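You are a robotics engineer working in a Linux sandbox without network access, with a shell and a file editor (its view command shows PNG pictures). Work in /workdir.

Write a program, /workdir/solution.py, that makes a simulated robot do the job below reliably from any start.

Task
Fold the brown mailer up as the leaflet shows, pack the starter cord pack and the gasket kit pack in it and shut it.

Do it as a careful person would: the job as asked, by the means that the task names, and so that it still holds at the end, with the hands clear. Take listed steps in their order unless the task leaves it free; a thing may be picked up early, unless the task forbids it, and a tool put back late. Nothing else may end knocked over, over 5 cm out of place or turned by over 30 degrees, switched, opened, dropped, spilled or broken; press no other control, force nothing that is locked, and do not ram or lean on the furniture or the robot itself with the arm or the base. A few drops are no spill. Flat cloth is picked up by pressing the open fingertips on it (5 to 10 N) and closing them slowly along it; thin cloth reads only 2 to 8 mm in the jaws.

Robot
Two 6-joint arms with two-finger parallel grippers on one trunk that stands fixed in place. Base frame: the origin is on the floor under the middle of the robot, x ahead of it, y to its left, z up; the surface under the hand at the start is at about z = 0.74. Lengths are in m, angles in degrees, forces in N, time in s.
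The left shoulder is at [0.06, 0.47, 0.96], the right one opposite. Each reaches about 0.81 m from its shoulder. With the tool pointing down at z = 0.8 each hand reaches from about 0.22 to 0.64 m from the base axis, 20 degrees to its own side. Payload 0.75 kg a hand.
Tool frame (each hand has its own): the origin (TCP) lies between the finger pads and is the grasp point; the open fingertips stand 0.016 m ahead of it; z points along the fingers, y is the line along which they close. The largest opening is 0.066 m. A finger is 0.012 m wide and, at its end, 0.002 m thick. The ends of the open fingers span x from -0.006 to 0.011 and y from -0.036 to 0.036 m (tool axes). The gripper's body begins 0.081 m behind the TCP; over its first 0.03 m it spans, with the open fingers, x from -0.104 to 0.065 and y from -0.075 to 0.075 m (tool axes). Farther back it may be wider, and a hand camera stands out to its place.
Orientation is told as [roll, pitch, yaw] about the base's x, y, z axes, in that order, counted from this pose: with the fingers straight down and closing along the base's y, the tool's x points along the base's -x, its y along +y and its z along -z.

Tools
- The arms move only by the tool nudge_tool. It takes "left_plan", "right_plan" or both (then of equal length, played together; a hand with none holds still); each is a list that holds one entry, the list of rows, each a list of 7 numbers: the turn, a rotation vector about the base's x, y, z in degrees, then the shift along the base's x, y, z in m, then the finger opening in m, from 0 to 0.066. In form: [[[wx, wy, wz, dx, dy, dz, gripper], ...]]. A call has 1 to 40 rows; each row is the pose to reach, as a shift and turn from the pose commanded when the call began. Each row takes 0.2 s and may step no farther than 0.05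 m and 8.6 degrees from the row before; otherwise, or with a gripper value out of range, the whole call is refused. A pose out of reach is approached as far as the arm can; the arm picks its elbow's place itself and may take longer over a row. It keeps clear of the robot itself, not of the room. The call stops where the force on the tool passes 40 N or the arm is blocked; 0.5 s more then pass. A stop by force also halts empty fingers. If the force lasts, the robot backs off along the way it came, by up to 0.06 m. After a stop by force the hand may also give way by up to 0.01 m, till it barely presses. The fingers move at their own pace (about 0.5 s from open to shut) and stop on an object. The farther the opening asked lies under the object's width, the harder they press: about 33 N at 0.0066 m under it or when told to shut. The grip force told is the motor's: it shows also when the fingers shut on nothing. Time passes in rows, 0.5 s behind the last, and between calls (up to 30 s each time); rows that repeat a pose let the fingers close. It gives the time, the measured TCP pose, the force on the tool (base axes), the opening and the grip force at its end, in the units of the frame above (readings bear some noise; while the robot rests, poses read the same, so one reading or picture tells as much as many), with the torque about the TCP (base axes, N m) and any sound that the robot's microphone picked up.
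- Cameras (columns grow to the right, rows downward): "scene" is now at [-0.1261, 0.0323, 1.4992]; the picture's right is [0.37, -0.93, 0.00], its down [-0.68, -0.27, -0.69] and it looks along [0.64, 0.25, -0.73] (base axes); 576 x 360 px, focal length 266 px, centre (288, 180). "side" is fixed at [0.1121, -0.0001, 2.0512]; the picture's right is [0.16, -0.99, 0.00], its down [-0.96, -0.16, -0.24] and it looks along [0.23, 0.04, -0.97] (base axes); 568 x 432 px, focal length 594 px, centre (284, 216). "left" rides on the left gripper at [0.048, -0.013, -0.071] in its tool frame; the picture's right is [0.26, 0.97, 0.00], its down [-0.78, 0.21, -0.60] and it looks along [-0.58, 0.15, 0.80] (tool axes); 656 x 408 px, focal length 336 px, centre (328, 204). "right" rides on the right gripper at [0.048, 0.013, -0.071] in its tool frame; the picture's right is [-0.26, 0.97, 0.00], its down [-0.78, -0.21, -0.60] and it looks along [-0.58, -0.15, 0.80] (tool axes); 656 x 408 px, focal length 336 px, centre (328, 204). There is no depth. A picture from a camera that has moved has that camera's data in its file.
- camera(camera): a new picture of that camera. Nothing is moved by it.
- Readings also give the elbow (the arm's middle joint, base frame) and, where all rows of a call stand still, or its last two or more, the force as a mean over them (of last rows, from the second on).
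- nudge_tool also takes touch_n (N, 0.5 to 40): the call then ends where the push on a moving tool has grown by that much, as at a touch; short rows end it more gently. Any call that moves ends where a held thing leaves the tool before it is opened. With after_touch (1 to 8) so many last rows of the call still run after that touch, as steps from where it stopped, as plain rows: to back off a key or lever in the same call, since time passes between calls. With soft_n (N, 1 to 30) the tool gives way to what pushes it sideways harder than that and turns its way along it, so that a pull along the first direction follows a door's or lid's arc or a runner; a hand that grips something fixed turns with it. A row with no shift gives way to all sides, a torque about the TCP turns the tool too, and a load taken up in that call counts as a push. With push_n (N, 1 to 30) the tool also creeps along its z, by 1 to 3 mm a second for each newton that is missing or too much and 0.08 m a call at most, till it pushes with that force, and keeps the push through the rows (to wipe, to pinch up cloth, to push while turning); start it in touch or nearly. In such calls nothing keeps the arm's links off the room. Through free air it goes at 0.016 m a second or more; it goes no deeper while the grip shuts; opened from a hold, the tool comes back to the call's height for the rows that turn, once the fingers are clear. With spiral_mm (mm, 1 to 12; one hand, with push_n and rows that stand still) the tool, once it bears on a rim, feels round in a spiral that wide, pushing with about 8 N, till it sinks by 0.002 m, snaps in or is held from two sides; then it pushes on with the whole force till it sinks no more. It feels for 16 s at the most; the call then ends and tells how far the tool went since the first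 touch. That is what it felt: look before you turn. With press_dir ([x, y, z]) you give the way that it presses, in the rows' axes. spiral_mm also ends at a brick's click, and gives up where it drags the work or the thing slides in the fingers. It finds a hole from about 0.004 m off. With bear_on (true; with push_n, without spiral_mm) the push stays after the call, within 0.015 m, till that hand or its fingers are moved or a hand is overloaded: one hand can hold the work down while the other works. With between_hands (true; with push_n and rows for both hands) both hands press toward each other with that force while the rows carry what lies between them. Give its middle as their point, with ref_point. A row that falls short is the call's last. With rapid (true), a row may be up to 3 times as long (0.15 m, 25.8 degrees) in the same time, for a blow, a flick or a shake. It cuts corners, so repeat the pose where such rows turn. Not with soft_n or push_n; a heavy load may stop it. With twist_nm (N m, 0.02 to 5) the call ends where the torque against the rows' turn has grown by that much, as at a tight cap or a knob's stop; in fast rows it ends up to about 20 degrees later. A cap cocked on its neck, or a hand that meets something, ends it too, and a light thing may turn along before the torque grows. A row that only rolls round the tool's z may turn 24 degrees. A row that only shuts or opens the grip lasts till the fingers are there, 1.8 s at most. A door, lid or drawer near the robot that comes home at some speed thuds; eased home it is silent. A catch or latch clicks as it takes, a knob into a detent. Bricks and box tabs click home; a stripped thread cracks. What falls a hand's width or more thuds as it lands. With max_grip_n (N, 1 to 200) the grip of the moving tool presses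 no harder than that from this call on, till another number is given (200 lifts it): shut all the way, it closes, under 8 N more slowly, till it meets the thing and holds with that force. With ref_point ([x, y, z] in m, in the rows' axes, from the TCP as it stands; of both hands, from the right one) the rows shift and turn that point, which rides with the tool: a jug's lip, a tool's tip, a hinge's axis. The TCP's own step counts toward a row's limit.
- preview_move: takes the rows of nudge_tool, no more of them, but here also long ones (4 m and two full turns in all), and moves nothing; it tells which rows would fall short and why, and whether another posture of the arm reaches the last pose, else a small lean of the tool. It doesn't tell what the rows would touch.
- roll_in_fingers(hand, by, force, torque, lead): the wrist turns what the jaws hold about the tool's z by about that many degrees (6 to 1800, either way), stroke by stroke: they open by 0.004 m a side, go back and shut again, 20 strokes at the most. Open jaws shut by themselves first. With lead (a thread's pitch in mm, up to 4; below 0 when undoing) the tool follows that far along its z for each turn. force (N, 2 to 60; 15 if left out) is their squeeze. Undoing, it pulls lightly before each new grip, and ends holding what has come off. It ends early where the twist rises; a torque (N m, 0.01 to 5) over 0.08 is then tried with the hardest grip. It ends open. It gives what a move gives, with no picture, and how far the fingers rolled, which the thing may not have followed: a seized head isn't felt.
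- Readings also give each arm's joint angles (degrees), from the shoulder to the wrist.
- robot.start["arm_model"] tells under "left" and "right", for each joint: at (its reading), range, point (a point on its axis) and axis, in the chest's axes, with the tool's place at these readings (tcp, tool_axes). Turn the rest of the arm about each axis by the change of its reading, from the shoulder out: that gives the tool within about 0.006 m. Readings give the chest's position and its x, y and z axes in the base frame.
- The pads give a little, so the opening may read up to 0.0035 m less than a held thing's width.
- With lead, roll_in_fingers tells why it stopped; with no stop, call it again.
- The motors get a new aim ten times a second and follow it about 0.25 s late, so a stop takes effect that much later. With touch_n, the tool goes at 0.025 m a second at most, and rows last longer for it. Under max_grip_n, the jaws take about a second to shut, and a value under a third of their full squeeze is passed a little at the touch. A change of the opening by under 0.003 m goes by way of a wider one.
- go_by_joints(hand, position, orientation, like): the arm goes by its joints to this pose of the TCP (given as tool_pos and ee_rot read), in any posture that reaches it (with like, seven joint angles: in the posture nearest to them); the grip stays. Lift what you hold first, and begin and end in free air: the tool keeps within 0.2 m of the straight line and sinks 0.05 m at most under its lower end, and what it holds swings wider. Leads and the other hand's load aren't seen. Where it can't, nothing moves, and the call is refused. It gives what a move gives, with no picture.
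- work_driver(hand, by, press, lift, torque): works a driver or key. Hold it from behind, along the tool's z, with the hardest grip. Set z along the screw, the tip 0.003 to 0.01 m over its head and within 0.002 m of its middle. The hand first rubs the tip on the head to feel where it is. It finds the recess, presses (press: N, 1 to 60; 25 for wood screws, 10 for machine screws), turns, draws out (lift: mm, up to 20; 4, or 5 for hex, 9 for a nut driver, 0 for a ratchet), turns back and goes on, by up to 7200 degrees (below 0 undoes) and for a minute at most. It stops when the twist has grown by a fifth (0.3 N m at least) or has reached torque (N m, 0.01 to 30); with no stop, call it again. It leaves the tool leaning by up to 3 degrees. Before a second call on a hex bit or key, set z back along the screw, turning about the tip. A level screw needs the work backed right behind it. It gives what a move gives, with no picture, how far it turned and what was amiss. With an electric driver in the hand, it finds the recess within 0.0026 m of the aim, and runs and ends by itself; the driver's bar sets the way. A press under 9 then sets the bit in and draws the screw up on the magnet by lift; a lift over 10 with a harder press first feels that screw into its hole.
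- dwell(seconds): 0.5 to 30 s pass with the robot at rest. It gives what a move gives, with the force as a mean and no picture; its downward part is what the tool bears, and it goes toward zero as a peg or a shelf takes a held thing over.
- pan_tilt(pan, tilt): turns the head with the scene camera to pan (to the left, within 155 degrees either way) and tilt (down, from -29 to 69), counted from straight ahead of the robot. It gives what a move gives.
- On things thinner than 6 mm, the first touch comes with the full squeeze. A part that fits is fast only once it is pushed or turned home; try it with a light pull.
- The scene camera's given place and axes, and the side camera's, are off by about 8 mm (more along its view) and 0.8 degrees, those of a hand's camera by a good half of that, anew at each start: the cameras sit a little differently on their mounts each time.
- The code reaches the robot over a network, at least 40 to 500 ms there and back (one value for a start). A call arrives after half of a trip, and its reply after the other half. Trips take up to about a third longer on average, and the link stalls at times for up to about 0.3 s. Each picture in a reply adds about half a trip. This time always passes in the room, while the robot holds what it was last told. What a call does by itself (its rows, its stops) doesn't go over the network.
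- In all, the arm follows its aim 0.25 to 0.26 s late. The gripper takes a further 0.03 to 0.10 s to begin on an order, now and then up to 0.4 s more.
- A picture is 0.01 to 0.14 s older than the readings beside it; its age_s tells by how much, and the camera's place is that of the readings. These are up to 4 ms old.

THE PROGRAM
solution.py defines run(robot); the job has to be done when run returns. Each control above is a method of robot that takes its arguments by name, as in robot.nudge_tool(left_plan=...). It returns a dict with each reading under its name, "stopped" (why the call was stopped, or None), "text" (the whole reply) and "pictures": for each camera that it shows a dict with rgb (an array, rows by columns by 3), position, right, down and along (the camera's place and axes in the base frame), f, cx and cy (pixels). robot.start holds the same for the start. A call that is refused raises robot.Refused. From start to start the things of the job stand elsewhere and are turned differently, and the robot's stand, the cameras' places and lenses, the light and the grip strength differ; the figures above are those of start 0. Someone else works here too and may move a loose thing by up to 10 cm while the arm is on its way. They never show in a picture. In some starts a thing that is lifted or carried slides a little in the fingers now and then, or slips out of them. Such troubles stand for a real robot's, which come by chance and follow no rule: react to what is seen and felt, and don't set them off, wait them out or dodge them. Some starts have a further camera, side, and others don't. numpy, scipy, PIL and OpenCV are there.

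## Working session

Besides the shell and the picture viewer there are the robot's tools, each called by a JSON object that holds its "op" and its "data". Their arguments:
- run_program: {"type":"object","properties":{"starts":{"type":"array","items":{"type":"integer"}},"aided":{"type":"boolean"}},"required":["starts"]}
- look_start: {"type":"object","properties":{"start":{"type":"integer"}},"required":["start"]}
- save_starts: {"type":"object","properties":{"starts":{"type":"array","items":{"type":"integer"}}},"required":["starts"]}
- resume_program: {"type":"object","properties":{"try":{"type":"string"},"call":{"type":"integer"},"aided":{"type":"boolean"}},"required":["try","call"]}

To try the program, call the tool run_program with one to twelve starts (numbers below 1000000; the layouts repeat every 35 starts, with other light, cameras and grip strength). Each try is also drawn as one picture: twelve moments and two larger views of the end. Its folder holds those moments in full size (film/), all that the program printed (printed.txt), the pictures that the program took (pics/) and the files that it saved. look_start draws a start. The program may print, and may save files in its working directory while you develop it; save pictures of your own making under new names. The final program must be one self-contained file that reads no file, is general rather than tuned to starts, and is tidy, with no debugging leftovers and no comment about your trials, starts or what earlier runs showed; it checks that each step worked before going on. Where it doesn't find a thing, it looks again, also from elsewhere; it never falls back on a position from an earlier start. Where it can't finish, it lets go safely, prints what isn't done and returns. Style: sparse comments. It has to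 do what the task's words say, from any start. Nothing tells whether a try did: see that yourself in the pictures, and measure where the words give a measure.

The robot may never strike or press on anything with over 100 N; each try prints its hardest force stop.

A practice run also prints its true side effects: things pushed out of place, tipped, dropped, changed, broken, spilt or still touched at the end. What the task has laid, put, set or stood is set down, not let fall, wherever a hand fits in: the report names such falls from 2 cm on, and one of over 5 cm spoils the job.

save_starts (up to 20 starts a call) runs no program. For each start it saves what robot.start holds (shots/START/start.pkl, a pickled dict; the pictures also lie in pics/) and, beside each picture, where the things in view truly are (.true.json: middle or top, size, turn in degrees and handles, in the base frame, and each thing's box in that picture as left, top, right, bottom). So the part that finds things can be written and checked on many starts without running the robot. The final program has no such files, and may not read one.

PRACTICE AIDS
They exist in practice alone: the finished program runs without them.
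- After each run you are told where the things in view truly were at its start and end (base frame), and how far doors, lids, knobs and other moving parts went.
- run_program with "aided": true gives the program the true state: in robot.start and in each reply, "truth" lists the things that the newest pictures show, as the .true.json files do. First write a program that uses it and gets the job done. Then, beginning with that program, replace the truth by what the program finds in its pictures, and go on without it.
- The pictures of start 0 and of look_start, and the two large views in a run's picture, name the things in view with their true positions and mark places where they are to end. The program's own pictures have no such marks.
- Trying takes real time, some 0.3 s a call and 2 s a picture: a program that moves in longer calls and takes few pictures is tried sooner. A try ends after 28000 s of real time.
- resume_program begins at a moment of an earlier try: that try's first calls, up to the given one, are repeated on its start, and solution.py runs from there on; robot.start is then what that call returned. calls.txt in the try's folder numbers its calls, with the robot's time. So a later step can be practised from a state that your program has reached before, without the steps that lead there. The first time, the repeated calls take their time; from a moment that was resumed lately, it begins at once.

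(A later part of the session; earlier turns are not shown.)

```bash
cd /workdir/dev; ls -la; wc -l kin.py model.py see.py track.py arm.py plan.py job.py main.py dev.py mock.py e33.py; cat b.sh; cat dev.py; cat e33.py; cat mock.py
```

```text
total 824
drwxr-xr-x 2 agent agent  4096 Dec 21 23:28 .
drwxr-xr-x 9 agent agent  4096 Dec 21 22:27 ..
-rw-r--r-- 1 agent agent   932 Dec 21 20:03 aid.py
-rw-r--r-- 1 agent agent   805 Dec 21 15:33 an.py
-rw-r--r-- 1 agent agent 10617 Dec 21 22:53 arm.py
-rw-r--r-- 1 agent agent 10285 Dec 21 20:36 arm_v1.py
-rwxr-xr-x 1 agent agent   114 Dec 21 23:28 b.sh
-rw-r--r-- 1 agent agent  4790 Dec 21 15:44 bot.py
-rwxr-xr-x 1 agent agent   185 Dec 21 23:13 both.sh
-rwxr-xr-x 1 agent agent    93 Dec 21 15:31 build.sh
-rw-r--r-- 1 agent agent   823 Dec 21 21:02 cal62_0.pkl
-rw-r--r-- 1 agent agent   823 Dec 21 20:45 cal62_1.pkl
-rw-r--r-- 1 agent agent   823 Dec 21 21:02 cal62_10.pkl
-rw-r--r-- 1 agent agent   823 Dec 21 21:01 cal62_11.pkl
-rw-r--r-- 1 agent agent   823 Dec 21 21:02 cal62_12.pkl
-rw-r--r-- 1 agent agent   823 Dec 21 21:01 cal62_15.pkl
-rw-r--r-- 1 agent agent   823 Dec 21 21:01 cal62_17.pkl
-rw-r--r-- 1 agent agent   823 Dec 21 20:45 cal62_20.pkl
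-rw-r--r-- 1 agent agent   823 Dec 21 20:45 cal62_31.pkl
-rw-r--r-- 1 agent agent   823 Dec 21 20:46 cal62_32.pkl
-rw-r--r-- 1 agent agent   823 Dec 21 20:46 cal62_6.pkl
-rw-r--r-- 1 agent agent   823 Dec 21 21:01 cal62_8.pkl
-rw-r--r-- 1 agent agent   857 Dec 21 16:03 cal_2.pkl
-rw-r--r-- 1 agent agent   857 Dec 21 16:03 cal_4.pkl
-rw-r--r-- 1 agent agent   685 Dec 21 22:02 data.py
-rw-r--r-- 1 agent agent  6116 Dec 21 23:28 dev.py
-rw-r--r-- 1 agent agent  5018 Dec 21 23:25 dev_v1.py
-rw-r--r-- 1 agent agent   896 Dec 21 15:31 e1.py
-rw-r--r-- 1 agent agent  2661 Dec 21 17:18 e10.py
-rw-r--r-- 1 agent agent  1586 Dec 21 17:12 e11.py
-rw-r--r-- 1 agent agent  2797 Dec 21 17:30 e12.py
-rw-r--r-- 1 agent agent   389 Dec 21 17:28 e13.py
-rw-r--r-- 1 agent agent   411 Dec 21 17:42 e14.py
-rw-r--r-- 1 agent agent  1197 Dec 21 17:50 e15.py
-rw-r--r-- 1 agent agent   322 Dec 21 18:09 e16.py
-rw-r--r-- 1 agent agent  1646 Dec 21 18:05 e17.py
-rw-r--r-- 1 agent agent   732 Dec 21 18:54 e18.py
-rw-r--r-- 1 agent agent    95 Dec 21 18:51 e19.py
-rw-r--r-- 1 agent agent  1576 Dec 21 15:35 e2.py
-rw-r--r-- 1 agent agent   180 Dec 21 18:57 e20.py
-rw-r--r-- 1 agent agent   405 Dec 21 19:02 e21.py
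-rw-r--r-- 1 agent agent   124 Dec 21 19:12 e22.py
-rw-r--r-- 1 agent agent   798 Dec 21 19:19 e23.py
-rw-r--r-- 1 agent agent   176 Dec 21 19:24 e24.py
-rw-r--r-- 1 agent agent   882 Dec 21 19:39 e25.py
-rw-r--r-- 1 agent agent   202 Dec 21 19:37 e26.py
-rw-r--r-- 1 agent agent   372 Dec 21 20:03 e27.py
-rw-r--r-- 1 agent agent  1318 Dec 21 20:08 e28.py
-rw-r--r-- 1 agent agent  1817 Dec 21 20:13 e29.py
-rw-r--r-- 1 agent agent  1104 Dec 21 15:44 e3.py
-rw-r--r-- 1 agent agent  2073 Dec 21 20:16 e30.py
-rw-r--r-- 1 agent agent   785 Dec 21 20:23 e31.py
-rw-r--r-- 1 agent agent    59 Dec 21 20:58 e32.py
-rw-r--r-- 1 agent agent    30 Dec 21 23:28 e33.py
-rw-r--r-- 1 agent agent  1421 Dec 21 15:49 e4.py
-rw-r--r-- 1 agent agent  1293 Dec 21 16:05 e5.py
-rw-r--r-- 1 agent agent  2473 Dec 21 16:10 e6.py
-rw-r--r-- 1 agent agent  1161 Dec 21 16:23 e7.py
-rw-r--r-- 1 agent agent  3171 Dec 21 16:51 e8.py
-rw-r--r-- 1 agent agent  1200 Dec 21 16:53 e9.py
-rw-r--r-- 1 agent agent  3430 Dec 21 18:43 ex.py
-rw-r--r-- 1 agent agent  2559 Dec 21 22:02 fake.py
-rw-r--r-- 1 agent agent  2392 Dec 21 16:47 geo.py
-rw-r--r-- 1 agent agent 29244 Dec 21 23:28 job.py
-rw-r--r-- 1 agent agent 12240 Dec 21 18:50 job_v1.py
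-rw-r--r-- 1 agent agent 13250 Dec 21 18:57 job_v2.py
-rw-r--r-- 1 agent agent 16934 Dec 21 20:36 job_v3.py
-rw-r--r-- 1 agent agent 21538 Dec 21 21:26 job_v4.py
-rw-r--r-- 1 agent agent 25548 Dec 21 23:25 job_v5.py
-rw-r--r-- 1 agent agent  2233 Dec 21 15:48 kin.py
-rw-r--r-- 1 agent agent   182 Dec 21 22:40 lib.py
-rw-r--r-- 1 agent agent  5496 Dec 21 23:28 main.py
-rw-r--r-- 1 agent agent  3397 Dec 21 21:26 main_v1.py
-rw-r--r-- 1 agent agent  4120 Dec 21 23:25 main_v2.py
-rw-r--r-- 1 agent agent  3955 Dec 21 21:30 mock.py
-rw-r--r-- 1 agent agent  2637 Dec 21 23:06 model.py
-rw-r--r-- 1 agent agent  3573 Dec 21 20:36 model_v1.py
-rw-r--r-- 1 agent agent  1476 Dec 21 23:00 obs.py
-rw-r--r-- 1 agent agent  3729 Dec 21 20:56 plan.py
-rw-r--r-- 1 agent agent  1152 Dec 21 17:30 prim.py
-rw-r--r-- 1 agent agent     7 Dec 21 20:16 resume.txt
-rw-r--r-- 1 agent agent 13097 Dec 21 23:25 see.py
-rw-r--r-- 1 agent agent  5829 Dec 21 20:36 see_v1.py
-rw-r--r-- 1 agent agent 11314 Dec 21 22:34 see_v2.py
-rw-r--r-- 1 agent agent   823 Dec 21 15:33 sheet.py
-rw-r--r-- 1 agent agent  1588 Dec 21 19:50 srch.py
-rwxr-xr-x 1 agent agent   215 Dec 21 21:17 sum.sh
-rw-r--r-- 1 agent agent   619 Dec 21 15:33 t1.py
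-rw-r--r-- 1 agent agent  1855 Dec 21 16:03 t10.py
-rw-r--r-- 1 agent agent  1662 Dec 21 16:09 t11.py
-rw-r--r-- 1 agent agent   991 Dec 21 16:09 t12.py
-rw-r--r-- 1 agent agent   647 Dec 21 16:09 t13.py
-rw-r--r-- 1 agent agent   595 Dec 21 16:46 t14.py
-rw-r--r-- 1 agent agent   706 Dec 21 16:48 t15.py
-rw-r--r-- 1 agent agent   639 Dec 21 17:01 t16.py
-rw-r--r-- 1 agent agent   308 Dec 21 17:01 t17.py
-rw-r--r-- 1 agent agent   472 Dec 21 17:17 t18.py
-rw-r--r-- 1 agent agent   703 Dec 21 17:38 t19.py
-rw-r--r-- 1 agent agent  2969 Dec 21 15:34 t2.py
-rw-r--r-- 1 agent agent   588 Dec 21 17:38 t20.py
-rw-r--r-- 1 agent agent  1399 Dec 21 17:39 t21.py
-rw-r--r-- 1 agent agent   480 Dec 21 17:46 t22.py
-rw-r--r-- 1 agent agent   473 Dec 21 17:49 t23.py
-rw-r--r-- 1 agent agent   526 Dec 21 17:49 t24.py
-rw-r--r-- 1 agent agent   500 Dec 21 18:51 t25.py
-rw-r--r-- 1 agent agent   578 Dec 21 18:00 t26.py
-rw-r--r-- 1 agent agent  1402 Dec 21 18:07 t27.py
-rw-r--r-- 1 agent agent   440 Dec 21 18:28 t28.py
-rw-r--r-- 1 agent agent   818 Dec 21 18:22 t29.py
-rw-r--r-- 1 agent agent  1017 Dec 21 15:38 t3.py
-rw-r--r-- 1 agent agent  1640 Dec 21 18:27 t30.py
-rw-r--r-- 1 agent agent   824 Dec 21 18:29 t31.py
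-rw-r--r-- 1 agent agent   246 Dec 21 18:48 t32.py
-rw-r--r-- 1 agent agent   839 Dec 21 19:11 t33.py
-rw-r--r-- 1 agent agent   300 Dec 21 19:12 t34.py
-rw-r--r-- 1 agent agent   603 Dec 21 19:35 t35.py
-rw-r--r-- 1 agent agent   447 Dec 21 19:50 t36.py
-rw-r--r-- 1 agent agent   530 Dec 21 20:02 t37.py
-rw-r--r-- 1 agent agent   589 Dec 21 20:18 t38.py
-rw-r--r-- 1 agent agent   691 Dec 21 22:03 t39.py
-rw-r--r-- 1 agent agent  1548 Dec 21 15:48 t4.py
-rw-r--r-- 1 agent agent  3039 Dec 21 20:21 t40.py
-rw-r--r-- 1 agent agent   907 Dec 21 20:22 t41.py
-rw-r--r-- 1 agent agent   310 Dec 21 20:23 t42.py
-rw-r--r-- 1 agent agent   222 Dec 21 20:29 t43.py
-rw-r--r-- 1 agent agent   197 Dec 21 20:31 t44.py
-rw-r--r-- 1 agent agent   794 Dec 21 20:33 t45.py
-rw-r--r-- 1 agent agent   774 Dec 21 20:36 t46.py
-rw-r--r-- 1 agent agent  2244 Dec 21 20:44 t47.py
-rw-r--r-- 1 agent agent   322 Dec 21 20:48 t48.py
-rw-r--r-- 1 agent agent  1657 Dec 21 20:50 t49.py
-rw-r--r-- 1 agent agent  1005 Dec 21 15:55 t5.py
-rw-r--r-- 1 agent agent   282 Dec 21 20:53 t50.py
-rw-r--r-- 1 agent agent  2210 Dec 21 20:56 t51.py
-rw-r--r-- 1 agent agent   874 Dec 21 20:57 t52.py
-rw-r--r-- 1 agent agent   535 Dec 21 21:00 t53.py
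-rw-r--r-- 1 agent agent  2359 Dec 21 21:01 t54.py
-rw-r--r-- 1 agent agent   762 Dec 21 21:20 t55.py
-rw-r--r-- 1 agent agent   344 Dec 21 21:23 t56.py
-rw-r--r-- 1 agent agent   625 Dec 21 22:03 t57.py
-rw-r--r-- 1 agent agent   664 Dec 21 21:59 t58.py
-rw-r--r-- 1 agent agent   662 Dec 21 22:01 t59.py
-rw-r--r-- 1 agent agent  1040 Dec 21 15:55 t6.py
-rw-r--r-- 1 agent agent   504 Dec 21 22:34 t60.py
-rw-r--r-- 1 agent agent   336 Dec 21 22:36 t61.py
-rw-r--r-- 1 agent agent   725 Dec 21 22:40 t62.py
-rw-r--r-- 1 agent agent   563 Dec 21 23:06 t63.py
-rw-r--r-- 1 agent agent  1901 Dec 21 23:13 t64.py
-rw-r--r-- 1 agent agent   834 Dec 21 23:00 t65.py
-rw-r--r-- 1 agent agent   782 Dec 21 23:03 t66.py
-rw-r--r-- 1 agent agent   685 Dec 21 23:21 t67.py
-rw-r--r-- 1 agent agent  1133 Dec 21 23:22 t68.py
-rw-r--r-- 1 agent agent  1082 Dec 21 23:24 t69.py
-rw-r--r-- 1 agent agent  1633 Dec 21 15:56 t7.py
-rw-r--r-- 1 agent agent   418 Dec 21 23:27 t70.py
-rw-r--r-- 1 agent agent  3947 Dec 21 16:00 t8.py
-rw-r--r-- 1 agent agent  2229 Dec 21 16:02 t9.py
-rw-r--r-- 1 agent agent  8693 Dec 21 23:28 track.py
-rw-r--r-- 1 agent agent  6245 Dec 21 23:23 track_a.py
   74 kin.py
   64 model.py
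  234 see.py
  153 track.py
  234 arm.py
   68 plan.py
  617 job.py
  125 main.py
   88 dev.py
   55 mock.py
    1 e33.py
 1713 total
#!/bin/bash
cd /workdir/dev; ./build.sh kin.py model.py see.py track.py arm.py plan.py job.py main.py dev.py "$@"

import sys, builtins, pickle, glob, traceback
_out = open('out.txt', 'w')
def print(*a, **k):
    builtins.print(*a, **k, file=_out, flush=True)
np.set_printoptions(suppress=True,linewidth=200)
SHORT = {'front wall':'front','back wall':'back','lid':'lid','tuck flap':'tuck'}
for _s,_S in (('left','L'),('right','R')):
    SHORT.update({_s+' front ear':'fear'+_S,_s+' back ear':'bear'+_S,_s+' outer wall':'outer'+_S,_s+' wall top':'top'+_S,_s+' inner wall':'inner'+_S,_s+' lid wing':'wing'+_S})
class Proxy:
    def __init__(p,robot):
        p.robot,p.start,p.Refused,p.log,p.job=robot,robot.start,robot.Refused,[],None
        p.T=dict(A={},B=None,packs={},C=np.eye(4),step=0,tilt=0,fresh={}); p.tag=None; p.take(robot.start)
    def take(p,r):
        for t in r.get('truth') or []:
            n=t['name']
            if 'now' in t: k=SHORT.get(n[13:],n); p.T['A'][k]=t['now']; p.T['fresh'][k]=len(p.log)
            if n=='brown mailer': p.T['B']=flat(*t['centre'][:2],t['yaw']+90); p.T['tilt']=t['tilt']
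            for s,m in ((1,'starter cord pack'),(-1,'gasket kit pack')):
                if n==m: p.T['packs'][s]=flat(*t['centre'][:2],t['yaw'],t['centre'][2]); p.T['fresh'][s]=t['tilt']
    def snap(p):
        j=p.job
        if j and p.log: p.log[-1]['state']=pickle.dumps(({k:v for k,v in j.__dict__.items() if k not in('rig','arms','views')},{h:a.__dict__ for h,a in j.rig.arms.items()},{k:v for k,v in j.rig.__dict__.items() if k not in('robot','arms','r')},p.T))
    def __getattr__(p,name):
        def call(**kw):
            p.snap()
            try: r=getattr(p.robot,name)(**kw)
            except p.Refused as e: print(f'#{len(p.log)} REFUSED',name,str(e)[:100]); raise
            p.log.append(dict({**(p.job.rig.r if name=='camera' else {}),**r},cam=kw.get('camera'),tag=p.tag)); p.take(r)
            if name!='camera': p.log[-1].pop('pictures',0)
            if r.get('stopped') or 'out of reach' in r['text']: print(f'#{len(p.log)} STOP',(r['stopped'] or 'out of reach')[:110])
            return r
        return call
    def save(p):
        p.snap(); P=[(i,{**e['pictures'][e['cam']],'rgb':cv2.imencode('.png',np.asarray(e['pictures'][e['cam']]['rgb'],np.uint8))[1]}) for i,e in enumerate(p.log) if e.get('cam') and 'pictures' in e]
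        for k in range(0,len(P),60): pickle.dump(dict(P[k:k+60]),open(f'pics{k//60}.pkl','wb'))
        pickle.dump([{k:v for k,v in e.items() if k!='pictures'} for e in p.log],open('lite.pkl','wb'))
def fest(a):
    J=jacobian(a.name,a.q)[:3]; return np.linalg.solve(J@np.diag(1/SPRING)@J.T,a.aim[:3,3]-a.at[:3,3])
_f=lambda v,n=0:'('+','.join(f'%.{n}f'%x for x in v)+')'
def _st(j,s,tag='',f=0):
    p=j.rig.robot; T=p.T; a=j.arms[s]; r=j.rig.r
    tip=apply(inv(j.B),j.tip(s,f))*1000+[0,0,1.5]; last=p.__dict__.setdefault('last',{})
    ch=' '.join(f'{k}={v:.0f}' for k,v in sorted(T['A'].items()) if abs(v-last.get(k,0))>1.5); last.update({k:v for k,v in T['A'].items() if abs(v-last.get(k,0))>1.5})
    box='' if T['B'] is None else 'box'+_f(place(inv(j.B)@T['C']@T['B'])*[1e3,1e3,1])+(f" t{T['tilt']}" if T['tilt'] else '')
    print(f'#{len(p.log)}',tag,a.name[0],'tip',_f(tip),'push',_f(j.B[:3,:3].T@fest(a)),'F%.0f'%np.linalg.norm(r[a.name+'_ft_force']),'g%.0f'%(a.gap*1000),box,ch,'click'*r['text'].partition('heard:')[2].count('click'))
Bench.st=_st
_follow,_observe,_spot=follow,Bench.observe,Bench.spot
def follow(*a,**k):
    globals()['_fit']=f=_follow(*a,**k); return f
def _obs(j,*doubt,**k):
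    p=j.rig.robot; T=p.T; fr=sys._getframe(1); tag=p.tag=fr.f_code.co_name+':'+fr.f_back.f_code.co_name; T['doubt']=doubt; T['thorough']=k.get('thorough'); old=dict(j.angles); look=j.rig.look; n0=len(p.log)
    def looked(*c):
        V=look(*c); del j.rig.look; p.snap(); p.log[-1]['before']=p.log[-1]['state']; p.log[-1]['ncam']=len(c); p.tag=None; return V
    j.rig.look=looked
    try: _observe(j,*doubt,**k)
    finally:
        f=_fit; err=''
        if T['B'] is not None:
            e=place(inv(T['C']@T['B'])@f.B)*[1e3,1e3,1]
            if np.hypot(*e[:2])>2.5 or abs(e[2])>1.3: err=' ERR'+_f(e,1)
            err+=''.join(f' ERR:{h}={v:.0f}' for h,v in T['A'].items() if h in f.angles and T['fresh'][h]>n0 and abs(v-f.angles[h])>(8 if h[:3] in('top','inn','fea','bea') else 4))
        print(f'#{len(p.log)} OBS',tag,_f(place(f.B)*[1e3,1e3,1]),f'{f.share:.2f}',' '.join(f'{h}={v:.0f}' for h,v in f.angles.items() if abs(v-old[h])>2.5 or h in doubt or h[:3] in('top','inn') and 'outer'+h[-1] in doubt),*f.suspects,err)
def _sp(j,s,**k):
    old=j.packs.get(s); ok=_spot(j,s,**k); T=j.rig.robot.T; P=j.packs.get(s)
    err=ok and s in T['packs'] and np.linalg.norm((T['C']@T['packs'][s]-P)[:2,3])>.009
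    if err or not ok and sys._getframe(1).f_code.co_name!='until' or ok and(old is None or apart(old,P)[0]>.01): print('   pack',s,ok and _f(place(P)*[1e3,1e3,1]),'ERR'+_f(place(T['C']@T['packs'][s])*[1e3,1e3,1]) if err else '')
    return ok
Bench.observe,Bench.spot=_obs,_sp
def devrun(robot,first=None,last=99,extra=None):
    p=Proxy(robot); j=p.job=Packer(Rig(p))
    if robot.start['time']>0:
        n,k=open('/workdir/dev/resume.txt').read().split()[:2]
        p.log=pickle.load(open(f'/workdir/runs/{n}/lite.pkl','rb'))[:int(k)]
        J,A,R,p.T=pickle.loads(p.log[-1]['state']); j.__dict__.update(J); j.rig.__dict__.update(R); p.take(robot.start)
        for h in HANDS: j.rig.arms[h].__dict__.update(A[h],q=j.rig.arms[h].q)
        print('resumed',n,k,robot.start['time'],p.log[-1]['time'])
        for h,a in j.rig.arms.items(): j.rig.command(h,a.cmd)
    try:
        if extra: extra(j)
        for i,(name,step) in enumerate(j.steps()):
            if (p.T['step'] if first is None else first)<=i<=last:
                p.T['step']=i; print(f'== #{len(p.log)} {i} {name} t={j.rig.r["time"]:.0f}'); step()
                if i==0 and p.T['B'] is not None: p.T['C']=j.B@inv(p.T['B'])
        else: print('DONE',j.rig.r['time'])
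    except Exception:
        print('FAILED',' < '.join(f'{f.name}:{f.lineno}' for f in traceback.extract_tb(sys.exc_info()[2])[::-1][:6]),repr(sys.exc_info()[1]))
    finally: p.save()
def run(robot): devrun(robot)
import sys,os,time
os.makedirs('/tmp/mock',exist_ok=True); os.chdir('/tmp/mock')
exec(open('/workdir/solution.py').read())
class Mock:
    class Refused(Exception): pass
    def __init__(s,x,y,yaw):
        s.C={h:pose([.35,.18*SIGN[h],1.03],DOWN) for h in HANDS}; s.flip=dict.fromkeys(HANDS,False); s.g=dict.fromkeys(HANDS,.066); s.t=0; s.B=flat(x,y,yaw); s.job=None
        s.packs={1:flat(.45,.31,30,.7495),-1:flat(.45,-.26,70,.749)}; s.A={}; s.n=0; s.start=s.read()
    def q(s,h):
        q=ik(h,s.C[h],s.flip[h]); return q+sag(q)
    def read(s,text=''):
        r=dict(stopped=None,text=text,time=s.t); s.n+=1
        for h in HANDS:
            q=s.q(h); T=fk(h,q)[0]
            r.update({h+'_tool_pos':T[:3,3],h+'_ee_rot':to_rpy(T[:3,:3]),h+'_joint angles':np.insert(q,2,0),h+'_finger_gap':s.g[h],h+'_ft_force':np.zeros(3),h+'_grasp_force':0})
        return r
    def sync(s):
        j=s.job
        if j.B is not None and j.rig.robot.__dict__.get('T',{}).get('step',1)>0: s.B=j.B; s.A=dict(j.angles)
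        s.packs.update(j.packs)
    def nudge_tool(s,left_plan=None,right_plan=None,**o):
        assert not(left_plan and right_plan) or len(left_plan[0])==len(right_plan[0])
        for h,p in zip(HANDS,(left_plan,right_plan)):
            if p:
                R=np.array([[0]*7]+p[0]); assert 1<len(R)<=41 and np.linalg.norm(np.diff(R[:,3:6],axis=0),axis=1).max()<=.05 and 0<=R[:,6].min() and R[:,6].max()<=.066
                r=Rot.from_rotvec(R[:,:3],degrees=True); assert np.degrees((r[1:]*r[:-1].inv()).magnitude()).max()<=8.6
                s.C[h]=pose(s.C[h][:3,3]+R[-1,3:6],r[-1].as_matrix()@s.C[h][:3,:3]); n=len(R)
                low=s.C[h][2,3]<.93; s.g[h]=max(R[-1,6],.002*low)
                for k,P in list(s.packs.items()):
                    if np.linalg.norm(P[:3,3]-s.C[h][:3,3])<.048 and R[-1,6]==0 and k==SIGN[h]: s.held=(h,k)
                if getattr(s,'held',(0,))[0]==h:
                    k=s.held[1]; s.packs[k]=fk(h,s.q(h))[0]@inv(GRASP); s.g[h]=max(s.g[h],PACKS[k][1]-.002)
                    if R[-1,6]>.05: del s.held
        s.t+=.5+.2*n; return s.read('heard: click, click' if o.get('max_grip_n')==8 else '')
    def go_by_joints(s,hand,position,orientation,like): s.C[hand]=pose(position,from_rpy(orientation)); s.flip[hand]=like[5]<0; s.t+=2; return s.read()
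    def dwell(s,seconds): s.t+=seconds; return s.read()
    def pan_tilt(s,pan,tilt): return s.read()
    def camera(s,camera):
        s.sync(); s.n+=1
        if camera=='scene': P=pose([-.13,0,1.49],rot('y',34)@np.array([[0,0,1],[-1,0,0],[0,-1,0.]])); H,W,f=360,576,266
        else: P=fk(camera,s.q(camera))[0]@MOUNT[camera]; H,W,f=408,656,336
        pic=dict(rgb=np.full((H,W,3),150,np.uint8),position=P[:3,3],right=P[:3,0],down=P[:3,1],along=P[:3,2],f=f,cx=W/2,cy=H/2)
        v=View(pic,np.ones(3,np.float32)); polys=[(apply(F,SLABS[k].corners),np.array((225,185,135))*(.75+.25*abs(F[2,2]))) for k,F in placed(s.B,s.A).items()]
        polys+=[(apply(F,SLABS[k].corners),(40,120,50) if k>0 else (50,80,170)) for k,F in s.packs.items()]
        if camera!='scene': polys+=[(apply(P@inv(MOUNT[camera]),(np.vstack([FINGER,FINGER[[0,4]]+[0,0,-.02]])+[0,s.g[camera]/2,0])*[1,k,1]),(40,40,40)) for k in (1,-1)]
        for X,c in polys:
            m=np.zeros((H,W),np.uint8); v.paint(m,X); pic['rgb'][m>0]=c
        tr=[dict(name='brown mailer',centre=s.B[:3,3],yaw=place(s.B)[2]-90,tilt=0)]+[dict(name=m,centre=s.packs[k][:3,3],yaw=place(s.packs[k])[2],tilt=0) for k,m in ((1,'starter cord pack'),(-1,'gasket kit pack'))]
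        tr+=[dict(name='brown mailer '+n,now=s.A.get(k,0)) for n,k in globals().get('SHORT',{}).items()]
        return dict(text='',pictures={camera:pic},truth=tr)
m=Mock(.33,.04,float(sys.argv[1]) if sys.argv[1:] else 10)
_i=Bench.__init__
def _j(self,rig): _i(self,rig); m.job=self
Bench.__init__=_j
t0=time.time(); run(m); sys.stdout.write(f'mock {m.n} calls {m.t:.0f} s sim, {time.time()-t0:.0f} s real\n')
```

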